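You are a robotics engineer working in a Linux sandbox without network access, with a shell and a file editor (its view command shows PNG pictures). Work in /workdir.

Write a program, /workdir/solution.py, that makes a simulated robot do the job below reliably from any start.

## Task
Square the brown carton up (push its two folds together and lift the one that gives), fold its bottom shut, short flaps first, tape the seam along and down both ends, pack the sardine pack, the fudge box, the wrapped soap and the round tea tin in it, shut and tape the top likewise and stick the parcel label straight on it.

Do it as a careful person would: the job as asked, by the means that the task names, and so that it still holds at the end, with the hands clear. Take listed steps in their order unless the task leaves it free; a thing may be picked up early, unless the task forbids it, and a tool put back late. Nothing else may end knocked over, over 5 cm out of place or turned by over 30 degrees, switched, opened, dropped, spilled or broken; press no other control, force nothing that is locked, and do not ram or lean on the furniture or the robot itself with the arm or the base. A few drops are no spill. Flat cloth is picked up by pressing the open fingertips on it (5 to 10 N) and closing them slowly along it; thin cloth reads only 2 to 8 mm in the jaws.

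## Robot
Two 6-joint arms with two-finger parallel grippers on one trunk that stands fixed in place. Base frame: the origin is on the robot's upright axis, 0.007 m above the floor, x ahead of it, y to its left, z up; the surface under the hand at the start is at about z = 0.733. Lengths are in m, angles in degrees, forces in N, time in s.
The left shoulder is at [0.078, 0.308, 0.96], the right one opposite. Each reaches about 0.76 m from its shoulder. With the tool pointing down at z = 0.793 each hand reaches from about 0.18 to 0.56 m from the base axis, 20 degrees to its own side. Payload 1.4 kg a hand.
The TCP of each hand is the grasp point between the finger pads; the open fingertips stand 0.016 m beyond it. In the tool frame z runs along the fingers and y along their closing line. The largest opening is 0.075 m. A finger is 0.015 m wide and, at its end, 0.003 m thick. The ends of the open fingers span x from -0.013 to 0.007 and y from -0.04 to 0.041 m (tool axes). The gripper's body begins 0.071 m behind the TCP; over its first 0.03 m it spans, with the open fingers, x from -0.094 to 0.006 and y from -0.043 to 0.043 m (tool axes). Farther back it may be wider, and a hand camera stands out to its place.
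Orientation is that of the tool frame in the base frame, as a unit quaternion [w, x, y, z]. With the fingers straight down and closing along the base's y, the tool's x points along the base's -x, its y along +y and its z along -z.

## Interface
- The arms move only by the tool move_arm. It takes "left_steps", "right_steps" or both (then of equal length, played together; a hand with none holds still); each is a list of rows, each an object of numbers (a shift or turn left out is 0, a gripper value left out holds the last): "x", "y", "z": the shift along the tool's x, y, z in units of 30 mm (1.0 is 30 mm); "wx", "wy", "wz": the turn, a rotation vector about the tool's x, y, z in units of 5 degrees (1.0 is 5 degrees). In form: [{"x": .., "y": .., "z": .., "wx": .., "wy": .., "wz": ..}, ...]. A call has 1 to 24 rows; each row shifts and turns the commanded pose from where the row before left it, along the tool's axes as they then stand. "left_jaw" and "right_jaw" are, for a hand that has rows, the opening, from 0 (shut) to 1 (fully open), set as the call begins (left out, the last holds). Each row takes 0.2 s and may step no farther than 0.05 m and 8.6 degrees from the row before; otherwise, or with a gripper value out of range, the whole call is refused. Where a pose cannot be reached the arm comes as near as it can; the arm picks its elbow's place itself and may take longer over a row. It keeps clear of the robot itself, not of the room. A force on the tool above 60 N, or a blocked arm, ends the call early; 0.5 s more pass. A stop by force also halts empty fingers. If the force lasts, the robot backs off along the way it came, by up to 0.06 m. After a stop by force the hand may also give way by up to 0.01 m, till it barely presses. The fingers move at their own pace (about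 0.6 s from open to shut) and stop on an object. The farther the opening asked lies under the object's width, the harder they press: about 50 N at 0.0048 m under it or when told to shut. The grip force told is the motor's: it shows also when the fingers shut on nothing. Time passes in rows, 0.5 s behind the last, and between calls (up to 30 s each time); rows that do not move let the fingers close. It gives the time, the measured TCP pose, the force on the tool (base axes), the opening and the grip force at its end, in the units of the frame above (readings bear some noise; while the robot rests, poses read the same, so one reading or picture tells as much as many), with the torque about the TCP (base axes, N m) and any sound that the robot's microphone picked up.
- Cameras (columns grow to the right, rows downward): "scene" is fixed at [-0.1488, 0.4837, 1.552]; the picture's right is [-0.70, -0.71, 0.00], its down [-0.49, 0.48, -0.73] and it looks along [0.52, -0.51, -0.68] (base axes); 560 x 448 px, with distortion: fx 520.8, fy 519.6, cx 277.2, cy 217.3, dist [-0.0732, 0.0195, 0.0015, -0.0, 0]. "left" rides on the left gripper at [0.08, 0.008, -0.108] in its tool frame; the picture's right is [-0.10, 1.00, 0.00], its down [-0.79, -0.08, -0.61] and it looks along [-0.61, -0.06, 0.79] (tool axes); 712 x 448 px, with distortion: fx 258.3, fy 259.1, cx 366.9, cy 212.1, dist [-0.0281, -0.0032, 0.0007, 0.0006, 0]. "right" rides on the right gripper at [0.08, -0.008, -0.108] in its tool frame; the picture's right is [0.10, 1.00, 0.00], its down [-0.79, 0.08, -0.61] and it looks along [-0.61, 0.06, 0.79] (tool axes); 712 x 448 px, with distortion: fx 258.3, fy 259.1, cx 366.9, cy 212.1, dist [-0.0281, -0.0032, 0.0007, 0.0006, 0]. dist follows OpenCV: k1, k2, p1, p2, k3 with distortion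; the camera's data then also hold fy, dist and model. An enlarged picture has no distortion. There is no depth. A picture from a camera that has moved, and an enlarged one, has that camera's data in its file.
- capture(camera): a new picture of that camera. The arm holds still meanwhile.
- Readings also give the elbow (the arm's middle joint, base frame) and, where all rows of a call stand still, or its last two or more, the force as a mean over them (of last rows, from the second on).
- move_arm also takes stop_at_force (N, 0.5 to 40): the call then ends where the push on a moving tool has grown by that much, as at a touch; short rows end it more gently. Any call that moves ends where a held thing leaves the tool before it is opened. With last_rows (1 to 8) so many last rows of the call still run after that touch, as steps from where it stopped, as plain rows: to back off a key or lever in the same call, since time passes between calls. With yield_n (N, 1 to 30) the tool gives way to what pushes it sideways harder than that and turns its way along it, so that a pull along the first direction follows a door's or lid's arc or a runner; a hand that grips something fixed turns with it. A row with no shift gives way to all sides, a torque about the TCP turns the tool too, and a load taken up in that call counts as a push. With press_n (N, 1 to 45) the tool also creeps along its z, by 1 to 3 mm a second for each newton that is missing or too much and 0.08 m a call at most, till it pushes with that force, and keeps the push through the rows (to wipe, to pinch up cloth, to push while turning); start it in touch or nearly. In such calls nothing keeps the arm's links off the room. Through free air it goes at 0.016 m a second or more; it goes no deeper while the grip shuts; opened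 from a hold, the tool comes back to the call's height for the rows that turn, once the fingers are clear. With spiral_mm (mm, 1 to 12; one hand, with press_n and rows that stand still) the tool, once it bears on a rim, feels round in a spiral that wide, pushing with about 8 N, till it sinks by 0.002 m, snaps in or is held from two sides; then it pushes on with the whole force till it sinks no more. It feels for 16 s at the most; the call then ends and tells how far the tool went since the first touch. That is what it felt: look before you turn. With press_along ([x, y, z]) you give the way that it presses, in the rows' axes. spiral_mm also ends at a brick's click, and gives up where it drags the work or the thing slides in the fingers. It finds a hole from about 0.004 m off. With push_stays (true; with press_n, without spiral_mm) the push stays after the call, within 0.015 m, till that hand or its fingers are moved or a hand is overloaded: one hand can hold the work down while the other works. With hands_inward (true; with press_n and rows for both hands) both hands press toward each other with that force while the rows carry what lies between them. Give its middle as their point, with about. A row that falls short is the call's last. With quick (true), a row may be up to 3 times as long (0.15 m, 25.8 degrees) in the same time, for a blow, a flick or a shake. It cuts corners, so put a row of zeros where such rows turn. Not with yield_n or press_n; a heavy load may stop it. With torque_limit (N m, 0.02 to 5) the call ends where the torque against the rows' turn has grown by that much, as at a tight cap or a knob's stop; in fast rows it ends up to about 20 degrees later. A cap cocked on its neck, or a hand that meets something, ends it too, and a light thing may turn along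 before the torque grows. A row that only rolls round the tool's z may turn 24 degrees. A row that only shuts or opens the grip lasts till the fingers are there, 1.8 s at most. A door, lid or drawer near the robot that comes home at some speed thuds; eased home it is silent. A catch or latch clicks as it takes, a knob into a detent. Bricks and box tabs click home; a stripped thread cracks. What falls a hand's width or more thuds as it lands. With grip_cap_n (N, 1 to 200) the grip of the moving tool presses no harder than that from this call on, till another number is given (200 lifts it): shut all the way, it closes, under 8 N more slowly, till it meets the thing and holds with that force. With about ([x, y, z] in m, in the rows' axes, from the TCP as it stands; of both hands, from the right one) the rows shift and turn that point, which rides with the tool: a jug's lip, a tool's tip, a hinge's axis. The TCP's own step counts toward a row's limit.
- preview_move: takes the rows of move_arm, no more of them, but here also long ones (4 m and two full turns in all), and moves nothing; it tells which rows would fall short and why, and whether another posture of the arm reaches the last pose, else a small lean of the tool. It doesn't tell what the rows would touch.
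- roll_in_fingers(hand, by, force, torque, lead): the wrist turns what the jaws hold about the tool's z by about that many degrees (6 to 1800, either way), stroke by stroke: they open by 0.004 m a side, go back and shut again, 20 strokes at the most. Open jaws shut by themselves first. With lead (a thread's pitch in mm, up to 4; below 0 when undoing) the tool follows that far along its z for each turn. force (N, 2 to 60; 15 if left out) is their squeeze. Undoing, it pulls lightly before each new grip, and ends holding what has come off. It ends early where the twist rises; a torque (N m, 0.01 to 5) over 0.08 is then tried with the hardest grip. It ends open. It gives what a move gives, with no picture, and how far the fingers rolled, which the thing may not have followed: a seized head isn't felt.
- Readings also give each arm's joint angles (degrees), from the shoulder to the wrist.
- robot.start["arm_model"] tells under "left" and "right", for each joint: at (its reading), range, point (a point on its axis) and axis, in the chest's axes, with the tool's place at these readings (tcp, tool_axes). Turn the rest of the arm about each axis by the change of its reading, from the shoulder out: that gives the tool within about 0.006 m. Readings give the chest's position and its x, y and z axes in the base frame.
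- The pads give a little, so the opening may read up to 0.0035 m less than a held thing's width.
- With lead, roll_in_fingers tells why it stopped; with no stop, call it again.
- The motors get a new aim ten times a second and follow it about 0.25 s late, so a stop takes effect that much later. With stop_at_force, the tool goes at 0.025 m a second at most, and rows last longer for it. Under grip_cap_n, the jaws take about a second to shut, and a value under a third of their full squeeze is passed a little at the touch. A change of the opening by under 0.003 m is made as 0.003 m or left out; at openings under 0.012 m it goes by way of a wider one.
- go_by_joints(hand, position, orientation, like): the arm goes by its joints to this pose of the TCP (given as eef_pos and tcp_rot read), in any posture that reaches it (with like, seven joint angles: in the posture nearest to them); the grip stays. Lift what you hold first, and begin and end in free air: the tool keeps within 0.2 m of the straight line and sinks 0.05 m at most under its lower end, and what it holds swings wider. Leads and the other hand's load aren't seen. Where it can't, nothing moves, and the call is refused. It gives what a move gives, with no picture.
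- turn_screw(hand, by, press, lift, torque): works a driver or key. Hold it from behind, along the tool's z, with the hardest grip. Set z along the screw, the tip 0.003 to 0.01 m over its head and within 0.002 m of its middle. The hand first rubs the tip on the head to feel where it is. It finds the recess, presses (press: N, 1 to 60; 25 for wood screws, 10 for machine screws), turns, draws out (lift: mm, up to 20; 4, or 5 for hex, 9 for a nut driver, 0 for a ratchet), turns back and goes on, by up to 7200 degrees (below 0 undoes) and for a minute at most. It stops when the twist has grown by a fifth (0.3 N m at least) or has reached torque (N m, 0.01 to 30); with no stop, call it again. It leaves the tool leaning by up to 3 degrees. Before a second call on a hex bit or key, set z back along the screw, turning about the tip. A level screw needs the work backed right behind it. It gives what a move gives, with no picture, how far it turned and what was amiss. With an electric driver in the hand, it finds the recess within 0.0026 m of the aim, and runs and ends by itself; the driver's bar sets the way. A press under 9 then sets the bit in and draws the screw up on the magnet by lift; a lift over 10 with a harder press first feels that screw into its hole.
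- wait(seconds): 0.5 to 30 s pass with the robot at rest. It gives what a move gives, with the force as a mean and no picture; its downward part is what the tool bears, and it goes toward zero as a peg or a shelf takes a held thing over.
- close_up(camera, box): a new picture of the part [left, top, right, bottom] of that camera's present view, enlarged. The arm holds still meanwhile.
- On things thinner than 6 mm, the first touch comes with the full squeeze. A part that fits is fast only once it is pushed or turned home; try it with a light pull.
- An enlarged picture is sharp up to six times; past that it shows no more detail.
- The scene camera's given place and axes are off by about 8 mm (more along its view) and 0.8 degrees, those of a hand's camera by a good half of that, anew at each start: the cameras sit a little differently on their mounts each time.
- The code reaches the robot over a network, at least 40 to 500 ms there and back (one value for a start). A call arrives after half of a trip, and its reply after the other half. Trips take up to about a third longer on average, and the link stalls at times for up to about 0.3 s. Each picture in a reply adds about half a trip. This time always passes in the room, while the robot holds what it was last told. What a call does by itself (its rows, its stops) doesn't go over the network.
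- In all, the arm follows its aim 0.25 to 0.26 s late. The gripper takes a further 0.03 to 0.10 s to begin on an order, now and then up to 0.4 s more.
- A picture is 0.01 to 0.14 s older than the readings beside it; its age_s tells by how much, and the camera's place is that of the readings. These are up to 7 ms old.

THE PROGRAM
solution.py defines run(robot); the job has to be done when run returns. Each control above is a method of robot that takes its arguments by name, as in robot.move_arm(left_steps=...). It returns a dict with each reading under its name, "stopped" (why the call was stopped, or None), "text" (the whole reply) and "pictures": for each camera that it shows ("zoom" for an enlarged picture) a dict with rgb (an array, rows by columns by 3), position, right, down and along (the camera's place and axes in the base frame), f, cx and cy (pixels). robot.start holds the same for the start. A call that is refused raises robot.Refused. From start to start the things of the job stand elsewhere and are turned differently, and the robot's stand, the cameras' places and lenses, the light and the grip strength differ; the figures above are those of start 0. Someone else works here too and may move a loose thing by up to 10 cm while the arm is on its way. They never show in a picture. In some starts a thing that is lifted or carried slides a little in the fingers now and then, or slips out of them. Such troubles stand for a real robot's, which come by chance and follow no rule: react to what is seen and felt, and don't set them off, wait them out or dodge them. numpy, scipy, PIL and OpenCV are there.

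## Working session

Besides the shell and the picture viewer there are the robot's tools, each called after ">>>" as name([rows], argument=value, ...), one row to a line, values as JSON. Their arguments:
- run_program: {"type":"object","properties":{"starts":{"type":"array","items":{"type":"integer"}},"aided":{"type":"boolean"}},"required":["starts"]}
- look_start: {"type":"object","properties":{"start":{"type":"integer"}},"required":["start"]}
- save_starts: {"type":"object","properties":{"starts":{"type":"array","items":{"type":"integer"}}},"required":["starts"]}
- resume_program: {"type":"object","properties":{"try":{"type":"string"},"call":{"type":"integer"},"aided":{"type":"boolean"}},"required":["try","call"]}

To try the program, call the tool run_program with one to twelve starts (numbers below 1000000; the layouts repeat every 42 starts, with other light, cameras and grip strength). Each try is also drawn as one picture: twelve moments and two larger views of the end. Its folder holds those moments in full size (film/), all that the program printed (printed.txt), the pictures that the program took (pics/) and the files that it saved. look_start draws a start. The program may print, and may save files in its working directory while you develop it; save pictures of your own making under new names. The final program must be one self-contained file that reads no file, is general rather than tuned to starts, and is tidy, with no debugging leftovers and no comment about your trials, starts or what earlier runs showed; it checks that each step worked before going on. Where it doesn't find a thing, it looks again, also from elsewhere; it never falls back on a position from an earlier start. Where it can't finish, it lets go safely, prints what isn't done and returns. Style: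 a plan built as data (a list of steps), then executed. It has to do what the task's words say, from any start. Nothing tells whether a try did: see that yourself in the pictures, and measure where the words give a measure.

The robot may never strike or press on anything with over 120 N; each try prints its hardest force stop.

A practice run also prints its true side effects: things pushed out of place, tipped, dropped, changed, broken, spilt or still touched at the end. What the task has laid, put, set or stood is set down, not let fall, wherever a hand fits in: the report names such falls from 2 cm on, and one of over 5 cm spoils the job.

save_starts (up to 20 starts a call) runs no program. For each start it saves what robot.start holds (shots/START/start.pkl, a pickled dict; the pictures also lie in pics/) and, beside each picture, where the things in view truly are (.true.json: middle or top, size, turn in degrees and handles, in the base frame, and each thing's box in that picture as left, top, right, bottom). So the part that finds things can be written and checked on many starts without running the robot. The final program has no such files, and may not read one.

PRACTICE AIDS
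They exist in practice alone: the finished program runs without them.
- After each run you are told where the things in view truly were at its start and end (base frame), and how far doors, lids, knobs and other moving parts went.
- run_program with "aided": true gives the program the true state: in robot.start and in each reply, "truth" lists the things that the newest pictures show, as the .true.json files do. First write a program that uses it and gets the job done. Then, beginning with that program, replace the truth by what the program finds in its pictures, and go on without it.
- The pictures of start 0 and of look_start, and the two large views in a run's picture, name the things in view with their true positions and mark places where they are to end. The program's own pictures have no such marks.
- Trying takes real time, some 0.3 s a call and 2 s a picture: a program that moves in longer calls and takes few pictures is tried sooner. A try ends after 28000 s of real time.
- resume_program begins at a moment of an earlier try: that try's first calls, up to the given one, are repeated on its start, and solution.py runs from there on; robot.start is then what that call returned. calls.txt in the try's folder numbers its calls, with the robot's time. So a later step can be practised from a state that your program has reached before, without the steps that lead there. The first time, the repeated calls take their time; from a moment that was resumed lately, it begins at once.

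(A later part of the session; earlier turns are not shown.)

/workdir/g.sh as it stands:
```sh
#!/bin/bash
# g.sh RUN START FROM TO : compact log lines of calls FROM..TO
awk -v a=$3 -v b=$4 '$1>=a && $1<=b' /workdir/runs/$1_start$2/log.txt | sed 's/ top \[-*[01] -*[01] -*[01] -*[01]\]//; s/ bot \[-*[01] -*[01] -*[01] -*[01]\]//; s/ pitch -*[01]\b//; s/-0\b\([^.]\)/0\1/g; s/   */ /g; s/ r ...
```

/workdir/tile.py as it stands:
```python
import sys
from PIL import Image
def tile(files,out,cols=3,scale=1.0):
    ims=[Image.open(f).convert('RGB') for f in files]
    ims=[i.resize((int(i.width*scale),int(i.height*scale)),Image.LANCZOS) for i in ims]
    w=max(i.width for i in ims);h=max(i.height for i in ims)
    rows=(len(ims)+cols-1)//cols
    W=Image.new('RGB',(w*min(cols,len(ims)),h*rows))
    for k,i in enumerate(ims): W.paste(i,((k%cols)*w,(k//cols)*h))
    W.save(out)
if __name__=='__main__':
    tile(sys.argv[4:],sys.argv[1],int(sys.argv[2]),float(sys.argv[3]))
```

>>> run_program(starts=[0,1,2,4,7,8], aided=true)

```text
start 0: the program ran to its end; ended at 1740 s after 1277 calls; force stops 0; side effects: none; picture: runs/086_start0/film.png
truly, at the start (base frame, m): brown carton middle [0.383, -0.198, 0.735], turned -92.0 degrees; sardine pack middle [0.251, 0.129, 0.747], turned -98.0 degrees; brown carton inside top [0.338, -0.196, 0.822], turned -92.0 degrees; fudge box middle [0.261, -0.013, 0.752], turned 67.0 degrees; wrapped soap middle [0.414, 0.101, 0.747], turned -79.0 degrees; round tea tin middle [0.392, 0.005, 0.752], turned -177.0 degrees; parcel label middle [0.513, 0.055, 0.809], turned -103.0 degrees; brown carton back wall middle [0.378, -0.368, 0.745], turned to 178.0 degrees (shut 90.0, open 0.0); brown carton left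 wall middle [0.384, -0.163, 0.742], turned to 2.0 degrees (shut 90.0, open 0.0); brown carton back top flap middle [0.471, -0.37, 0.745], turned to 0.0 degrees (shut 90.0, open 0.0); brown carton back bottom flap middle [0.284, -0.365, 0.745], turned to 0.0 degrees (shut 90.0, open 0.0); brown carton front top flap middle [0.477, -0.201, 0.735], turned to 0.0 degrees (shut 90.0, open 0.0); brown carton front bottom flap middle [0.289, -0.195, 0.735], turned to 0.0 degrees (shut 90.0, open 0.0); brown carton left top flap middle [0.474, -0.165, 0.742], turned to 0.0 degrees (shut 90.0, open 0.0); brown carton left bottom flap middle [0.294, -0.16, 0.742], turned to 0.0 degrees (shut 90.0, open 0.0); carton leaflet middle [0.652, -0.248, 0.866], turned -84.0 degrees
truly, at the end (base frame, m): brown carton middle [0.448, -0.153, 0.786], turned -60.0 degrees; parcel label middle [0.371, -0.197, 0.838], turned -150.0 degrees; brown carton back top flap middle [0.335, -0.218, 0.836], turned to 90.1 degrees (shut 90.0, open 0.0); brown carton right top flap middle [0.412, -0.264, 0.833], turned to 89.9 degrees (shut 90.0, open 0.0); brown carton back wall middle [0.297, -0.239, 0.786], turned to 90.1 degrees (shut 90.0, open 0.0); brown carton right wall middle [0.433, -0.302, 0.786], turned to 89.9 degrees (shut 90.0, open 0.0); brown carton front top flap middle [0.41, -0.174, 0.836], turned to 90.2 degrees (shut 90.0, open 0.0); brown carton back bottom flap middle [0.335, -0.218, 0.735], turned to 90.0 degrees (shut 90.0, open 0.0); brown carton left top flap middle [0.333, -0.128, 0.833], turned to 89.9 degrees (shut 90.0, open 0.0); label feeder middle [0.538, 0.049, 0.771], turned -103.0 degrees; brown carton left wall middle [0.312, -0.091, 0.786], turned to 89.9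 degrees (shut 90.0, open 0.0); carton leaflet middle [0.652, -0.248, 0.866], turned -84.0 degrees; blue tape gun middle [0.467, -0.657, 0.762], turned 17.0 degrees; address book middle [0.755, 0.165, 0.743], turned -77.0 degrees
truly, parts that move: brown carton back wall turns from 90 (shut) to 0 (open) degrees: 178 at the start, 46 to 178 on the way, 90.1 at the end; brown carton left wall turns from 90 (shut) to 0 (open) degrees: 2 at the start, 2 to 134 on the way, 89.9 at the end; brown carton back top flap turns from 90 (shut) to 0 (open) degrees: 0 at the start, -0.2 to 90.3 on the way, 90.1 at the end; brown carton back bottom flap turns from 90 (shut) to 0 (open) degrees: 0 at the start, -19.7 to 90.3 on the way, 90 at the end; brown carton front top flap turns from 90 (shut) to 0 (open) degrees: 0 at the start, -1.8 to 90.3 on the way, 90.2 at the end; brown carton front bottom flap turns from 90 (shut) to 0 (open) degrees: 0 at the start, -6.9 to 90.3 on the way, 90 at the end; brown carton left top flap turns from 90 (shut) to 0 (open) degrees: 0 at the start, 0 to 107.3 on the way, 89.9 at the end; brown carton left bottom flap turns from 90 (shut) to 0 (open) degrees: 0 at the start, 0 to 136.5 on the way, 89.7 at the end

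start 1: the program ran to its end; ended at 580 s after 294 calls; force stops 0; side effects: none; picture: runs/086_start1/film.png
truly, at the start (base frame, m): brown carton middle [0.404, -0.28, 0.744], turned -116.0 degrees; sardine pack middle [0.44, 0.077, 0.756], turned -23.0 degrees; brown carton inside top [0.364, -0.26, 0.83], turned -116.0 degrees; fudge box middle [0.346, 0.187, 0.761], turned 84.0 degrees; wrapped soap middle [0.427, -0.027, 0.756], turned -56.0 degrees; round tea tin middle [0.299, -0.038, 0.761], turned 50.0 degrees; parcel label middle [0.562, 0.005, 0.817], turned -112.0 degrees; brown carton left bottom flap middle [0.339, -0.208, 0.751], turned to 0.0 degrees (shut 90.0, open 0.0); brown carton front bottom flap middle [0.32, -0.238, 0.744], turned to 0.0 degrees (shut 90.0, open 0.0); brown carton left wall middle [0.42, -0.248, 0.751], turned to 2.0 degrees (shut 90.0, open 0.0); brown carton left top flap middle [0.5, -0.288, 0.751], turned to 0.0 degrees (shut 90.0, open 0.0); brown carton back bottom flap middle [0.245, -0.391, 0.754], turned to 0.0 degrees (shut 90.0, open 0.0); brown carton front top flap middle [0.488, -0.321, 0.744], turned to 0.0 degrees (shut 90.0, open 0.0); brown carton back wall middle [0.329, -0.432, 0.754], turned to 178.0 degrees (shut 90.0, open 0.0); brown carton back top flap middle [0.413, -0.474, 0.754], turned to 0.0 degrees (shut 90.0, open 0.0); label feeder middle [0.586, -0.005, 0.779], turned -112.0 degrees
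truly, at the end (base frame, m): brown carton middle [0.356, -0.142, 0.744], turned -85.0 degrees; sardine pack middle [0.44, 0.077, 0.756], turned -23.0 degrees; brown carton inside top [0.311, -0.146, 0.83], turned -85.0 degrees; fudge box middle [0.346, 0.187, 0.761], turned 84.0 degrees; wrapped soap middle [0.328, 0.044, 0.756], turned -46.0 degrees; round tea tin middle [0.276, -0.001, 0.761], turned 25.0 degrees; parcel label middle [0.562, 0.005, 0.817], turned -112.0 degrees; brown carton back bottom flap middle [0.272, -0.266, 0.871], turned to 0.4 degrees (shut 90.0, open 0.0); brown carton back wall middle [0.365, -0.258, 0.871], turned to 133.3 degrees (shut 90.0, open 0.0); brown carton right bottom flap middle [0.281, -0.328, 0.806], turned to -0.1 degrees (shut 90.0, open 0.0); brown carton back top flap middle [0.459, -0.251, 0.871], turned to 0.2 degrees (shut 90.0, open 0.0); brown carton right top flap middle [0.46, -0.314, 0.806], turned to -0.1 degrees (shut 90.0, open 0.0); brown carton left bottom flap middle [0.261, -0.086, 0.809], turned to 0.1 degrees (shut 90.0, open 0.0); brown carton left wall middle [0.351, -0.079, 0.809], turned to 46.7 degrees (shut 90.0, open 0.0); brown carton front bottom flap middle [0.262, -0.15, 0.745], turned to 1.2 degrees (shut 90.0, open 0.0); brown carton left top flap middle [0.441, -0.072, 0.809], turned to 0.5 degrees (shut 90.0, open 0.0)
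truly, parts that move: brown carton left bottom flap turns from 90 (shut) to 0 (open) degrees: 0 at the start, 0 to 0.1 on the way, 0.1 at the end; brown carton front bottom flap turns from 90 (shut) to 0 (open) degrees: 0 at the start, 0 to 1.2 on the way, 1.2 at the end; brown carton left wall turns from 90 (shut) to 0 (open) degrees: 2 at the start, 2 to 102.8 on the way, 46.7 at the end; brown carton left top flap turns from 90 (shut) to 0 (open) degrees: 0 at the start, -0.5 to 0.5 on the way, 0.5 at the end; brown carton back bottom flap turns from 90 (shut) to 0 (open) degrees: 0 at the start, 0 to 0.4 on the way, 0.4 at the end; brown carton front top flap turns from 90 (shut) to 0 (open) degrees: 0 at the start, 0 to 1 on the way, 1 at the end; brown carton back wall turns from 90 (shut) to 0 (open) degrees: 178 at the start, 77.2 to 178 on the way, 133.3 at the end; brown carton back top flap turns from 90 (shut) to 0 (open) degrees: 0 at the start, 0 to 0.2 on the way, 0.2 at the end
Could not open the carton and stand it up: the right hand was held up.
  And the left hand was held up.
Could not open the carton and stand it up: stopped in row 3 (right hand): the held thing left the tool; the commanded pose is now the measured one.
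Could not open the carton and stand it up: the right hand was held up.
  And the left hand was held up.
Could not open the carton and stand it up: stopped in row 3 (right hand): the held thing left the tool; the commanded pose is now the measured one.

start 2: the program ran to its end; ended at 2070 s after 1460 calls; force stops 0; side effects: none; picture: runs/086_start2/film.png
truly, at the start (base frame, m): brown carton middle [0.299, -0.274, 0.742], turned -106.0 degrees; sardine pack middle [0.385, 0.076, 0.753], turned 143.0 degrees; brown carton inside top [0.256, -0.262, 0.829], turned -106.0 degrees; fudge box middle [0.291, -0.024, 0.759], turned -29.0 degrees; wrapped soap middle [0.435, -0.055, 0.754], turned -154.0 degrees; round tea tin middle [0.533, 0.146, 0.761], turned 78.0 degrees; parcel label middle [0.547, -0.093, 0.816], turned -105.0 degrees; brown carton front top flap middle [0.389, -0.3, 0.742], turned to 0.0 degrees (shut 90.0, open 0.0); brown carton left wall middle [0.309, -0.24, 0.749], turned to 2.0 degrees (shut 90.0, open 0.0); brown carton left top flap middle [0.395, -0.265, 0.749], turned to 0.0 degrees (shut 90.0, open 0.0); brown carton back wall middle [0.252, -0.437, 0.752], turned to 178.0 degrees (shut 90.0, open 0.0); brown carton back top flap middle [0.342, -0.463, 0.752], turned to 0.0 degrees (shut 90.0, open 0.0); brown carton front bottom flap middle [0.209, -0.248, 0.742], turned to 0.0 degrees (shut 90.0, open 0.0); brown carton left bottom flap middle [0.222, -0.215, 0.749], turned to 0.0 degrees (shut 90.0, open 0.0); brown carton back bottom flap middle [0.161, -0.411, 0.752], turned to 0.0 degrees (shut 90.0, open 0.0); blue tape gun middle [0.307, -0.659, 0.77], turned -17.0 degrees
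truly, at the end (base frame, m): brown carton middle [0.463, -0.169, 0.793], turned -58.0 degrees; parcel label middle [0.393, -0.218, 0.846], turned -149.0 degrees; brown carton back top flap middle [0.352, -0.238, 0.844], turned to 90.1 degrees (shut 90.0, open 0.0); brown carton right top flap middle [0.43, -0.282, 0.84], turned to 89.9 degrees (shut 90.0, open 0.0); brown carton back wall middle [0.315, -0.261, 0.793], turned to 90.0 degrees (shut 90.0, open 0.0); brown carton right wall middle [0.453, -0.318, 0.793], turned to 90.0 degrees (shut 90.0, open 0.0); brown carton front top flap middle [0.426, -0.192, 0.843], turned to 90.2 degrees (shut 90.0, open 0.0); brown carton left top flap middle [0.347, -0.148, 0.84], turned to 89.9 degrees (shut 90.0, open 0.0); brown carton left wall middle [0.324, -0.111, 0.793], turned to 90.0 degrees (shut 90.0, open 0.0); blue tape gun middle [0.296, -0.658, 0.77], turned -6.0 degrees; label feeder middle [0.573, -0.099, 0.778], turned -105.0 degrees; carton leaflet middle [0.734, -0.423, 0.873], turned -105.0 degrees
truly, parts that move: brown carton front top flap turns from 90 (shut) to 0 (open) degrees: 0 at the start, -2.3 to 90.3 on the way, 90.2 at the end; brown carton left wall turns from 90 (shut) to 0 (open) degrees: 2 at the start, 2 to 134.4 on the way, 90 at the end; brown carton left top flap turns from 90 (shut) to 0 (open) degrees: 0 at the start, 0 to 124.5 on the way, 89.9 at the end; brown carton back wall turns from 90 (shut) to 0 (open) degrees: 178 at the start, 45.6 to 178 on the way, 90 at the end; brown carton back top flap turns from 90 (shut) to 0 (open) degrees: 0 at the start, -0.7 to 90.3 on the way, 90.1 at the end; brown carton front bottom flap turns from 90 (shut) to 0 (open) degrees: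 0 at the start, -1.6 to 90.3 on the way, 90 at the end; brown carton left bottom flap turns from 90 (shut) to 0 (open) degrees: 0 at the start, -5.4 to 134.7 on the way, 89.7 at the end; brown carton back bottom flap turns from 90 (shut) to 0 (open) degrees: 0 at the start, -19.1 to 90.3 on the way, 90 at the end
Could not open the carton and stand it up: the right hand was held up.
Could not open the carton and stand it up: the carton did not open.
Could not open the carton and stand it up: the carton did not open.

start 4: the program ran to its end; ended at 1280 s after 859 calls; force stops 0; side effects: gift carton back bottom is still touched; gift gun is still touched; picture: runs/086_start4/film.png
truly, at the start (base frame, m): brown carton middle [0.371, -0.158, 0.751], turned -95.0 degrees; sardine pack middle [0.264, 0.197, 0.763], turned -78.0 degrees; brown carton inside top [0.327, -0.154, 0.838], turned -95.0 degrees; fudge box middle [0.458, 0.225, 0.767], turned 163.0 degrees; wrapped soap middle [0.337, 0.0, 0.763], turned 1.0 degrees; round tea tin middle [0.233, 0.04, 0.77], turned -100.0 degrees; parcel label middle [0.519, 0.09, 0.825], turned -95.0 degrees; brown carton left bottom flap middle [0.285, -0.115, 0.758], turned to 0.0 degrees (shut 90.0, open 0.0); brown carton front bottom flap middle [0.278, -0.149, 0.751], turned to 0.0 degrees (shut 90.0, open 0.0); brown carton left wall middle [0.374, -0.123, 0.758], turned to 2.0 degrees (shut 90.0, open 0.0); brown carton back bottom flap middle [0.262, -0.318, 0.761], turned to 0.0 degrees (shut 90.0, open 0.0); brown carton left top flap middle [0.464, -0.131, 0.758], turned to 0.0 degrees (shut 90.0, open 0.0); brown carton front top flap middle [0.464, -0.166, 0.751], turned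 to 0.0 degrees (shut 90.0, open 0.0); brown carton back wall middle [0.355, -0.327, 0.761], turned to 178.0 degrees (shut 90.0, open 0.0); brown carton right bottom flap middle [0.263, -0.354, 0.754], turned to -0.0 degrees (shut 90.0, open 0.0); brown carton right wall middle [0.352, -0.362, 0.754], turned to 2.0 degrees (shut 90.0, open 0.0)
truly, at the end (base frame, m): brown carton middle [0.335, -0.246, 0.886], turned -58.0 degrees; sardine pack middle [0.264, 0.197, 0.763], turned -78.0 degrees; brown carton inside top [0.408, -0.2, 0.931], turned -58.0 degrees; fudge box middle [0.458, 0.225, 0.767], turned 163.0 degrees; wrapped soap middle [0.373, 0.127, 0.763], turned 45.0 degrees; round tea tin middle [0.233, 0.04, 0.77], turned -100.0 degrees; parcel label middle [0.519, 0.09, 0.825], turned -95.0 degrees; brown carton back bottom flap middle [0.446, -0.176, 0.936], turned to 90.3 degrees (shut 90.0, open 0.0); brown carton back wall middle [0.482, -0.153, 0.886], turned to 90.2 degrees (shut 90.0, open 0.0); blue tape gun middle [0.301, -0.032, 1.089], turned -55.0 degrees; brown carton left bottom flap middle [0.367, -0.133, 0.932], turned to 91.1 degrees (shut 90.0, open 0.0); brown carton right bottom flap middle [0.451, -0.266, 0.932], turned to 90.8 degrees (shut 90.0, open 0.0); brown carton front bottom flap middle [0.372, -0.223, 0.936], turned to 90.3 degrees (shut 90.0, open 0.0); brown carton left wall middle [0.343, -0.097, 0.886], turned to 89.8 degrees (shut 90.0, open 0.0); brown carton back top flap middle [0.48, -0.154, 0.792], turned to 2.6 degrees (shut 90.0, open 0.0); brown carton right wall middle [0.474, -0.303, 0.886], turned to 89.8 degrees (shut 90.0, open 0.0)
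truly, parts that move: brown carton left bottom flap turns from 90 (shut) to 0 (open) degrees: 0 at the start, -0.8 to 158.9 on the way, 91.1 at the end; brown carton front bottom flap turns from 90 (shut) to 0 (open) degrees: 0 at the start, -1.3 to 90.3 on the way, 90.3 at the end; brown carton left wall turns from 90 (shut) to 0 (open) degrees: 2 at the start, 2 to 135 on the way, 89.8 at the end; brown carton back bottom flap turns from 90 (shut) to 0 (open) degrees: 0 at the start, -18.3 to 90.3 on the way, 90.3 at the end; brown carton left top flap turns from 90 (shut) to 0 (open) degrees: 0 at the start, 0 to 0.3 on the way, 0.2 at the end; brown carton front top flap turns from 90 (shut) to 0 (open) degrees: 0 at the start, -9 to 2.6 on the way, 0.2 at the end; brown carton back wall turns from 90 (shut) to 0 (open) degrees: 178 at the start, 45 to 178 on the way, 90.2 at the end; brown carton right bottom flap turns from 90 (shut) to 0 (open) degrees: -0 at the start, -0.9 to 146.6 on the way, 90.8 at the end
Could not fold the short bottom flaps: the left hand was held up.
Could not tape the bottom: the tape gun's roller left its way.
Could not tape the bottom: the tape gun's roller left its way.
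Could not tape the bottom: the right hand was held up.
Could not tape the bottom: a pose was out of reach.

start 7: the program ran to its end; ended at 609 s after 419 calls; force stops 0; side effects: none; picture: runs/086_start7/film.png
truly, at the start (base frame, m): brown carton middle [0.462, -0.329, 0.738], turned -98.0 degrees; sardine pack middle [0.411, 0.12, 0.75], turned 166.0 degrees; brown carton inside top [0.418, -0.323, 0.825], turned -98.0 degrees; fudge box middle [0.409, -0.11, 0.754], turned 57.0 degrees; wrapped soap middle [0.446, 0.002, 0.75], turned -86.0 degrees; round tea tin middle [0.287, -0.148, 0.756], turned -127.0 degrees; parcel label middle [0.557, -0.031, 0.812], turned -104.0 degrees; brown carton left bottom flap middle [0.378, -0.282, 0.745], turned to 0.0 degrees (shut 90.0, open 0.0); brown carton front bottom flap middle [0.369, -0.316, 0.738], turned to 0.0 degrees (shut 90.0, open 0.0); brown carton left wall middle [0.467, -0.294, 0.745], turned to 2.0 degrees (shut 90.0, open 0.0); brown carton back bottom flap middle [0.345, -0.484, 0.748], turned to 0.0 degrees (shut 90.0, open 0.0); brown carton right bottom flap middle [0.344, -0.519, 0.741], turned to -0.0 degrees (shut 90.0, open 0.0); brown carton left top flap middle [0.556, -0.307, 0.745], turned to 0.0 degrees (shut 90.0, open 0.0); brown carton back wall middle [0.438, -0.497, 0.748], turned to 178.0 degrees (shut 90.0, open 0.0); brown carton front top flap middle [0.555, -0.343, 0.738], turned to 0.0 degrees (shut 90.0, open 0.0); brown carton back top flap middle [0.531, -0.511, 0.748], turned to 0.0 degrees (shut 90.0, open 0.0)
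truly, at the end (base frame, m): brown carton middle [0.451, -0.232, 0.738], turned -81.0 degrees; sardine pack middle [0.411, 0.12, 0.75], turned 166.0 degrees; brown carton inside top [0.407, -0.239, 0.825], turned -81.0 degrees; fudge box middle [0.352, 0.023, 0.754], turned 45.0 degrees; wrapped soap middle [0.494, 0.077, 0.75], turned -90.0 degrees; round tea tin middle [0.272, -0.297, 0.756], turned -152.0 degrees; parcel label middle [0.557, -0.031, 0.812], turned -104.0 degrees; brown carton back bottom flap middle [0.377, -0.368, 0.859], turned to 0.3 degrees (shut 90.0, open 0.0); brown carton back wall middle [0.469, -0.354, 0.86], turned to 136.2 degrees (shut 90.0, open 0.0); brown carton right bottom flap middle [0.389, -0.426, 0.797], turned to -0.0 degrees (shut 90.0, open 0.0); brown carton right wall middle [0.478, -0.413, 0.798], turned to 43.8 degrees (shut 90.0, open 0.0); brown carton back top flap middle [0.562, -0.339, 0.859], turned to 0.4 degrees (shut 90.0, open 0.0); brown carton left bottom flap middle [0.353, -0.187, 0.8], turned to 0.2 degrees (shut 90.0, open 0.0); brown carton left wall middle [0.442, -0.173, 0.8], turned to 43.8 degrees (shut 90.0, open 0.0); label feeder middle [0.583, -0.038, 0.774], turned -104.0 degrees; brown carton left top flap middle [0.531, -0.16, 0.799], turned to 1.6 degrees (shut 90.0, open 0.0)
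truly, parts that move: brown carton left bottom flap turns from 90 (shut) to 0 (open) degrees: 0 at the start, 0 to 0.2 on the way, 0.2 at the end; brown carton front bottom flap turns from 90 (shut) to 0 (open) degrees: 0 at the start, 0 to 1 on the way, 0.9 at the end; brown carton left wall turns from 90 (shut) to 0 (open) degrees: 2 at the start, 2 to 102.1 on the way, 43.8 at the end; brown carton back bottom flap turns from 90 (shut) to 0 (open) degrees: 0 at the start, 0 to 0.3 on the way, 0.3 at the end; brown carton right bottom flap turns from 90 (shut) to 0 (open) degrees: -0 at the start, -0 to 0.1 on the way, -0 at the end; brown carton left top flap turns from 90 (shut) to 0 (open) degrees: 0 at the start, 0 to 3.4 on the way, 1.6 at the end; brown carton back wall turns from 90 (shut) to 0 (open) degrees: 178 at the start, 77.9 to 178 on the way, 136.2 at the end; brown carton front top flap turns from 90 (shut) to 0 (open) degrees: 0 at the start, 0 to 0.4 on the way, 0.3 at the end
Could not open the carton and stand it up: the carton did not open.
Could not open the carton and stand it up: the carton did not open.
Could not open the carton and stand it up: stopped in row 1 (right hand): the held thing left the tool; the commanded pose is now the measured one.
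Could not open the carton and stand it up: stopped in row 3 (right hand): the held thing left the tool; the commanded pose is now the measured one.

start 8: the program ran to its end; ended at 1014 s after 828 calls; force stops 0; side effects: gift carton front bottom is still touched; gift gun is still touched; picture: runs/086_start8/film.png
truly, at the start (base frame, m): brown carton middle [0.332, -0.209, 0.751], turned -94.0 degrees; sardine pack middle [0.415, 0.174, 0.763], turned -162.0 degrees; brown carton inside top [0.287, -0.206, 0.838], turned -94.0 degrees; fudge box middle [0.313, 0.01, 0.766], turned -29.0 degrees; wrapped soap middle [0.296, 0.199, 0.762], turned 178.0 degrees; round tea tin middle [0.466, -0.063, 0.769], turned 175.0 degrees; parcel label middle [0.476, 0.041, 0.824], turned -94.0 degrees; brown carton left wall middle [0.334, -0.174, 0.758], turned to 2.0 degrees (shut 90.0, open 0.0); brown carton left bottom flap middle [0.245, -0.167, 0.758], turned to 0.0 degrees (shut 90.0, open 0.0); brown carton front bottom flap middle [0.238, -0.202, 0.751], turned to 0.0 degrees (shut 90.0, open 0.0); brown carton left top flap middle [0.424, -0.181, 0.758], turned to 0.0 degrees (shut 90.0, open 0.0); brown carton front top flap middle [0.425, -0.216, 0.751], turned to 0.0 degrees (shut 90.0, open 0.0); brown carton back wall middle [0.319, -0.379, 0.761], turned to 178.0 degrees (shut 90.0, open 0.0); label feeder middle [0.502, 0.039, 0.787], turned -94.0 degrees; brown carton back bottom flap middle [0.225, -0.371, 0.761], turned to 0.0 degrees (shut 90.0, open 0.0); brown carton back top flap middle [0.412, -0.386, 0.761], turned to 0.0 degrees (shut 90.0, open 0.0)
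truly, at the end (base frame, m): brown carton middle [0.343, -0.249, 0.886], turned -56.0 degrees; brown carton inside top [0.416, -0.201, 0.93], turned -56.0 degrees; fudge box middle [0.244, 0.029, 0.766], turned -88.0 degrees; brown carton left bottom flap middle [0.373, -0.139, 0.932], turned to 90.0 degrees (shut 90.0, open 0.0); brown carton front bottom flap middle [0.379, -0.225, 0.936], turned to 90.3 degrees (shut 90.0, open 0.0); blue tape gun middle [0.522, -0.447, 0.988], turned 124.0 degrees; brown carton left wall middle [0.35, -0.102, 0.886], turned to 87.9 degrees (shut 90.0, open 0.0); brown carton back bottom flap middle [0.455, -0.182, 0.936], turned to 90.2 degrees (shut 90.0, open 0.0); brown carton right bottom flap middle [0.462, -0.268, 0.932], turned to 90.0 degrees (shut 90.0, open 0.0); brown carton back wall middle [0.491, -0.158, 0.886], turned to 92.1 degrees (shut 90.0, open 0.0); brown carton front top flap middle [0.344, -0.248, 0.792], turned to 0.9 degrees (shut 90.0, open 0.0); brown carton right wall middle [0.485, -0.305, 0.886], turned to 87.9 degrees (shut 90.0, open 0.0); brown carton right top flap middle [0.484, -0.304, 0.796], turned to 1.4 degrees (shut 90.0, open 0.0); carton leaflet middle [0.708, -0.323, 0.882], turned -94.0 degrees; letter scale middle [0.657, -0.74, 0.765], turned -102.0 degrees
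truly, parts that move: brown carton left wall turns from 90 (shut) to 0 (open) degrees: 2 at the start, 2 to 134.6 on the way, 87.9 at the end; brown carton left bottom flap turns from 90 (shut) to 0 (open) degrees: 0 at the start, -0.5 to 142.6 on the way, 90 at the end; brown carton front bottom flap turns from 90 (shut) to 0 (open) degrees: 0 at the start, 0 to 90.3 on the way, 90.3 at the end; brown carton left top flap turns from 90 (shut) to 0 (open) degrees: 0 at the start, 0 to 9.9 on the way, 0.1 at the end; brown carton front top flap turns from 90 (shut) to 0 (open) degrees: 0 at the start, -0.5 to 1.8 on the way, 0.9 at the end; brown carton back wall turns from 90 (shut) to 0 (open) degrees: 178 at the start, 45.4 to 178 on the way, 92.1 at the end; brown carton back bottom flap turns from 90 (shut) to 0 (open) degrees: 0 at the start, -15.6 to 90.3 on the way, 90.2 at the end; brown carton back top flap turns from 90 (shut) to 0 (open) degrees: 0 at the start, -1.3 to 5.4 on the way, 2.4 at the end
Could not open the carton and stand it up: stopped in row 1 (right hand): the held thing left the tool; the commanded pose is now the measured one.
Could not open the carton and stand it up: stopped in row 3 (right hand): the held thing left the tool; the commanded pose is now the measured one.
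Could not tape the bottom: the tape gun's roller left its way.
Could not tape the bottom: the tape gun's roller left its way.
Could not tape the bottom: stopped in row 7 (left hand): the arm was blocked (hand on something outside); the commanded pose is now the measured one.
```

```bash
cd /workdir && ls runs/086_start0/film | tail -4; python3 tile.py v/a.png 2 1.0 $(ls runs/086_start0/film/* | tail -2) $(ls runs/086_start2/film/* | tail -2)
```

```text
08_1274s.png
09_1537s.png
10_1588s.png
11_1740s.png
```

View /workdir/v/a.png

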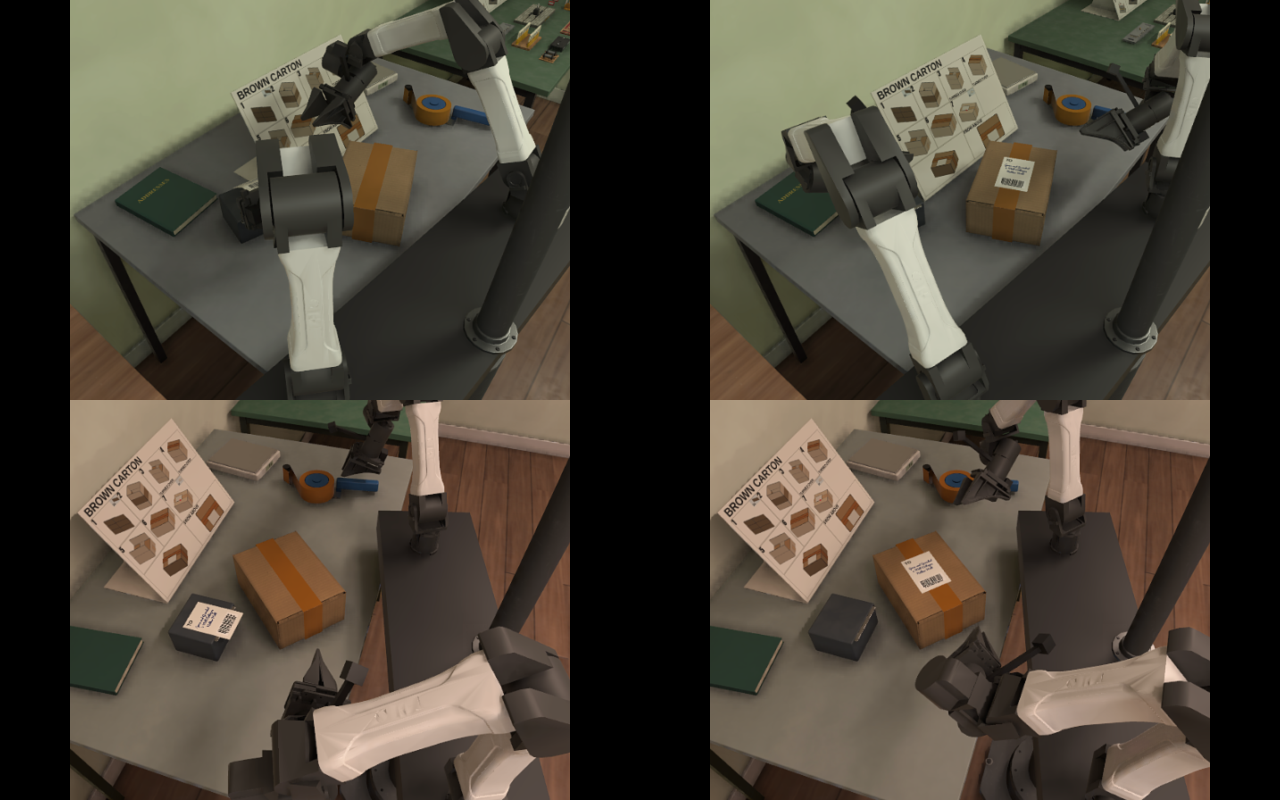

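```bash
cd /workdir && grep -h "FAILED" runs/086_start{1,2,7,8,4}/log.txt | sed "s/'//g; s/the commanded pose is now the measured one//" | cut -c1-210; ./g.sh 086 1 0 300 | grep -vE " see | seen |strain|push |nudge|opening cost" | sed -n 6,40p | cut -c1-200
```

```text
157 FAILED open_up the right hand was held up (open_up:295 raise_walls:230 push_folds:170 move:172 play:159)
197 FAILED open_up stopped in row 3 (right hand): the held thing left the tool;  (open_up:295 raise_walls:230 push_folds:170 move:172 play:150)
237 FAILED open_up the right hand was held up (open_up:295 raise_walls:230 push_folds:170 move:172 play:159)
278 FAILED open_up stopped in row 3 (right hand): the held thing left the tool;  (open_up:295 raise_walls:230 push_folds:170 move:172 play:150)
125 FAILED open_up the right hand was held up (open_up:294 break_open:203 push_folds:170 move:172 play:159)
204 FAILED open_up the carton did not open (open_up:294 break_open:216)
251 FAILED open_up the carton did not open (open_up:294 break_open:216)
227 FAILED open_up the carton did not open (open_up:294 break_open:216)
278 FAILED open_up the carton did not open (open_up:294 break_open:216)
365 FAILED open_up stopped in row 1 (right hand): the held thing left the tool;  (open_up:295 raise_walls:230 push_folds:170 move:172 play:150)
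403 FAILED open_up stopped in row 3 (right hand): the held thing left the tool;  (open_up:295 raise_walls:230 push_folds:170 move:172 play:150)
212 FAILED open_up stopped in row 1 (right hand): the held thing left the tool;  (open_up:295 raise_walls:230 push_folds:170 move:172 play:150)
250 FAILED open_up stopped in row 3 (right hand): the held thing left the tool;  (open_up:295 raise_walls:230 push_folds:170 move:172 play:150)
713 FAILED tape the tape guns roller left its way (tape:149 lay_tape:112 roll:105)
787 FAILED tape the tape guns roller left its way (tape:140 lay_tape:112 roll:105)
825 FAILED tape stopped in row 7 (left hand): the arm was blocked (hand on something outside);  (tape:133 creep:177 move:172 play:150)
297 FAILED fold_short the left hand was held up (fold_short:168 push_flaps:123 creep:177 move:172 play:159)
596 FAILED tape the tape guns roller left its way (tape:149 lay_tape:112 roll:105)
701 FAILED tape the tape guns roller left its way (tape:149 lay_tape:112 roll:105)
757 FAILED tape the right hand was held up (tape:140 lay_tape:112 roll:100 creep:177 move:172 play:159)
856 FAILED tape a pose was out of reach (tape:149 lay_tape:112 roll:100 creep:177 move:172 play:155)
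59 lifted 46 14.1
62 held soap 0.839 47 [-1 1 -2] [0 1 0] (ERR [-3 6 0])
62 put soap ((r 0)) [325 50 754]
68 down 16 [1 1 -3] [0 0 0]
69 down 0 [2 1 -1] [0 0 -2]
77 pick tin ((l 0))
86 gripped tin 50 47 13.6
87 lifted 50 13.1
90 held tin 0.846 36 [1 1 -3] [0 2 0] (ERR [-3 1 2])
90 put tin ((l 0)) [275 0 759]
93 down 16 [1 -2 1] [0 0 0]
94 down 0 [2 -2 -3] [0 0 -4]
104 STEP 2 lay_handy | sim 239 wall 218 cpu 26
110 folds ((left 2.55 margin 37 lack [0.1 0 0 0 0 0 0 0 0.1 0.3 0] q [-40 50 9 -17 -16 -76]) (r 1))
118 table felt (([2 -4 2] [1 -2 -5]) ([4 -3 2] [0 0 -3]))
123 (seated [1 -6 -1] (([132 33 3] [0 -6 -4]) ([-292 21 8] [1 2 0]))) TRUE [407 -275 90] yaw 63 roll 90 c 2
130 (7 5 347 (([131 31 2] [-1 -1 -2]) ([-180 15 164] [1 3 -4]))) TRUE [404 -275 90] yaw 66 roll 90 c 71
132 (9 1.5 275 (([131 30 3] [0 -1 -1]) ([-88 6 170] [0 -1 -9]))) TRUE [412 -277 91] yaw 69 roll 90 c 102
141 astride ((l 2.4) (r 0.1))
151 table felt (([2 -4 1] [0 -1 -4]))
156 (75 (([1 1 0] [-1 0 -1]) ([-9 35 -3] [3 8 -8]))) TRUE [431 -274 101] yaw 71 roll 90 pitch -6 c 54
157 lag [-27 54 -16] [2 10 -10]
157 FAILED open_up the right hand was held up (open_up:295 raise_walls:230 push_folds:170 move:172 play:159)
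160 at failure TRUE [448 -262 107] yaw 76 roll 91 pitch -9 c 55
162 lag [-7 -43 41] [-2 -6 3]
162 AND the left hand was held up
174 STEP 2 lay_handy | sim 365 wall 342 cpu 32
180 astride ((l 0.8) (r 0))
188 table felt (([1 -2 1] [0 -1 -4]))
194 (75 (([1 1 0] [0 -1 -1]) ([-4 16 1] [1 4 -3]))) TRUE [412 -238 95] yaw 81 roll 91 pitch -2 c 66
196 (90 (([0 -1 1] [0 0 -1]) ([-10 22 -4] [2 5 -6]))) TRUE [416 -237 96] yaw 83 roll 91 pitch -3 c 78
197 call move_arm stopped in row 3 (right hand): the held thing left the tool; the commanded pose is now the measured one ()
197 FAILED open_up stopped in row 3 (right hand): the held thing left the tool; the commanded pose is now the measured one (open_up:295 raise_walls:230 push_folds:170 move:172 play:150)
200 at failure TRUE [410 -242 90] yaw 81 roll 90 c 103
215 STEP 2 lay_handy | sim 434 wall 405 cpu 37
```

```bash
cd /workdir && for s in 0 2 4 7 8; do echo "== $s"; ./g.sh 086 $s 0 420 | sed '/STEP 3/q' | grep -E "^[0-9]+ \((seated|7 5|9 1.5|75|90|103|95) |FAILED|folds" | sed -E 's/TRUE.*yaw/y/; s/roll 9. //; s/(top|bot) \[.*//; s/\(open_up.*//; s/; the comm.*//; s/[()]//g; s/margin.*q \[[^]]*\]//' | cut -c1-120; done
```

```text
== 0
113 folds l 0.8 r 0.6
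126 seated [4 -6 -2] [128 -2 -1] [1 -8 -5] [-291 4 10] [1 2 0] y 88 c 2
133 7 5 347 [128 0 -1] [1 -5 -5] [-182 1 163] [1 4 -5] y 89 c 70
135 9 1.5 276 [127 0 -1] [1 -4 -3] [-93 -10 169] [1 -1 -8] y 90 c 102
159 75 [1 -2 1] [0 -2 -2] [-10 19 4] [0 6 -7] y 92 pitch -2 c 64
161 90 [1 -2 2] [0 -1 -2] [-21 33 -4] [2 10 -12] y 94 pitch -4 c 70
163 103 [2 -2 1] [0 -1 -1] [-14 10 -2] [-2 2 -3] y 94 c 99
166 95 [2 -2 1] [0 -1 -1] [-3 4 2] [0 1 -4] y 91 roll 89 c 96
== 2
108 folds l 0.1 r 2
121 seated [1 -4 -2] [120 -2 3] [-1 -2 -1] [-293 -16 11] [1 2 1] y 74 c 2
125 FAILED open_up the right hand was held up 
167 folds l 0.3 r 0.9
180 seated [-2 -3 -3] [119 -18 1] [-1 -2 -1] [-290 -1 9] [0 2 0] y 76 c 2
186 seated [2 -4 -1] [122 -16 0] [-1 -1 -1] [-287 2 5] [1 2 1] y 77 c 2
193 7 5 314 [121 -13 0] [0 1 -1] [-159 3 157] [0 -1 0] y 77 c 2
195 9 1.5 250 [121 -14 0] [1 2 0] [-96 3 137] [0 0 0] y 77 c 2
204 FAILED open_up the carton did not open 
229 folds l 0.3 r 0.9
243 seated [0 -3 -2] [119 1 2] [0 -2 -1] [-291 1 11] [1 2 1] y 77 c 2
251 FAILED open_up the carton did not open 
276 folds l 0.3 r 1.5
290 seated [1 -4 1] [121 -16 1] [0 -2 -1] [-294 -16 3] [0 2 1] y 80 c 2
297 7 5 344 [127 -17 0] [0 -3 -4] [-190 -13 146] [0 4 2] y 85 roll 86 pitch 9 c 67 
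299 9 1.5 268 [127 -17 1] [0 -2 -2] [-111 -17 136] [1 2 -1] y 84 pitch 11 c 96 
321 75 [1 -1 0] [0 -1 -2] [3 9 5] [1 4 -4] y 84 c 70
323 90 [0 -1 1] [0 -1 -2] [2 6 2] [1 4 -6] y 84 c 87
325 103 [1 0 1] [0 0 -2] [3 3 1] [1 3 -7] y 84 c 103
328 95 [1 0 0] [0 0 -2] [1 0 3] [0 0 -3] y 84 c 96
== 4
87 folds l 0.3 r 0.8
100 seated [1 -4 1] [122 17 0] [0 -3 -1] [-291 2 7] [0 2 2] y 85 c 2
107 7 5 339 [124 17 -1] [0 -2 -2] [-178 2 162] [1 3 -3] y 84 c 71
109 9 1.5 266 [123 17 -1] [0 -1 -1] [-85 1 167] [1 -1 -8] y 84 c 104
131 75 [-2 0 0] [0 -1 -2] [-3 10 6] [0 4 -5] y 86 c 70
133 90 [-2 0 0] [-1 0 -1] [-6 5 0] [-1 0 -2] y 87 c 88
135 103 [-1 0 0] [-1 1 -1] [-4 0 1] [-1 -1 -2] y 87 c 104
138 95 [-1 -1 1] [0 0 -1] [-4 1 1] [-1 -1 -2] y 87 roll 89 c 97
== 7
189 folds l 1.5 r 1.1
204 seated [2 -5 -3] [129 33 3] [1 -7 -4] [-293 2 14] [0 2 0] y 90 c 2
210 seated [-1 0 -3] [129 34 3] [2 -6 -3] [-293 0 12] [0 3 0] y 91 c 2
215 seated [1 -3 -2] [132 36 2] [2 -7 -5] [-290 2 9] [0 2 1] y 91 c 2
227 FAILED open_up the carton did not open 
252 folds l 0.5 r 1.1
266 seated [4 -5 1] [126 16 3] [0 -4 -2] [-293 3 8] [0 2 1] y 95 c 2
278 FAILED open_up the carton did not open 
303 folds l 0.3 r 1.2
318 seated [3 -7 -3] [130 17 3] [1 -6 -4] [-291 2 15] [0 2 0] y 96 c 2
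324 seated [-4 1 -4] [128 18 3] [1 -4 -2] [-292 -4 14] [0 2 0] y 97 c 2
330 seated [-1 -1 2] [127 16 3] [0 -4 -1] [-291 -1 7] [-1 2 1] y 97 c 2
337 7 5 321 [127 16 2] [0 -2 -2] [-167 10 148] [0 1 0] y 94 pitch -4 c 70
339 9 1.5 262 [127 16 3] [0 -1 -1] [-105 0 138] [-1 1 1] y 90 pitch -4 c 99 
362 75 [-3 -3 0] [0 -2 -3] [-2 14 4] [2 4 -5] y 94 c 67
364 90 [-3 -3 1] [0 -1 -3] [-2 4 -1] [0 1 -4] y 95 c 89
365 FAILED open_up stopped in row 1 right hand: the held thing left the tool
402 75 [0 -4 1] [0 -3 -3] [-2 11 4] [1 4 -4] y 94 roll 89 c 67 
403 FAILED open_up stopped in row 3 right hand: the held thing left the tool
== 8
155 folds l 1.5 r 0.6
169 seated [2 -9 -4] [134 34 1] [1 -9 -7] [-286 4 12] [0 2 -1] y 80 c 2
175 seated [0 -2 -2] [134 34 1] [1 -10 -7] [-284 1 8] [0 2 0] y 81 c 2
182 7 5 325 [128 33 1] [0 -2 -3] [-164 5 156] [1 1 -1] y 83 c 74
184 9 1.5 258 [128 32 1] [0 -1 -2] [-95 2 141] [0 0 1] y 84 c 102
206 75 [3 -12 1] [1 -9 -9] [-4 9 5] [0 3 -4] y 86 pitch -2 c 64
208 90 [3 -12 2] [1 -8 -9] [-9 20 1] [2 8 -10] y 87 pitch -2 c 74
210 103 [3 -12 2] [1 -8 -8] [-14 17 -4] [1 7 -9] y 89 c 94
212 FAILED open_up stopped in row 1 right hand: the held thing left the tool
249 75 [4 -11 1] [2 -9 -9] [2 5 7] [2 3 -3] y 88 c 69
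250 FAILED open_up stopped in row 3 right hand: the held thing left the tool
287 75 [1 -9 2] [1 -7 -7] [7 -2 7] [0 1 -2] y 92 roll 89 c 74
289 90 [1 -9 2] [1 -6 -7] [8 0 6] [2 2 -5] y 92 c 88
291 103 [1 -9 2] [1 -6 -7] [9 0 4] [2 2 -5] y 92 c 101 
294 95 [1 -9 2] [1 -6 -7] [7 -1 5] [1 1 -4] y 91 c 95 
```

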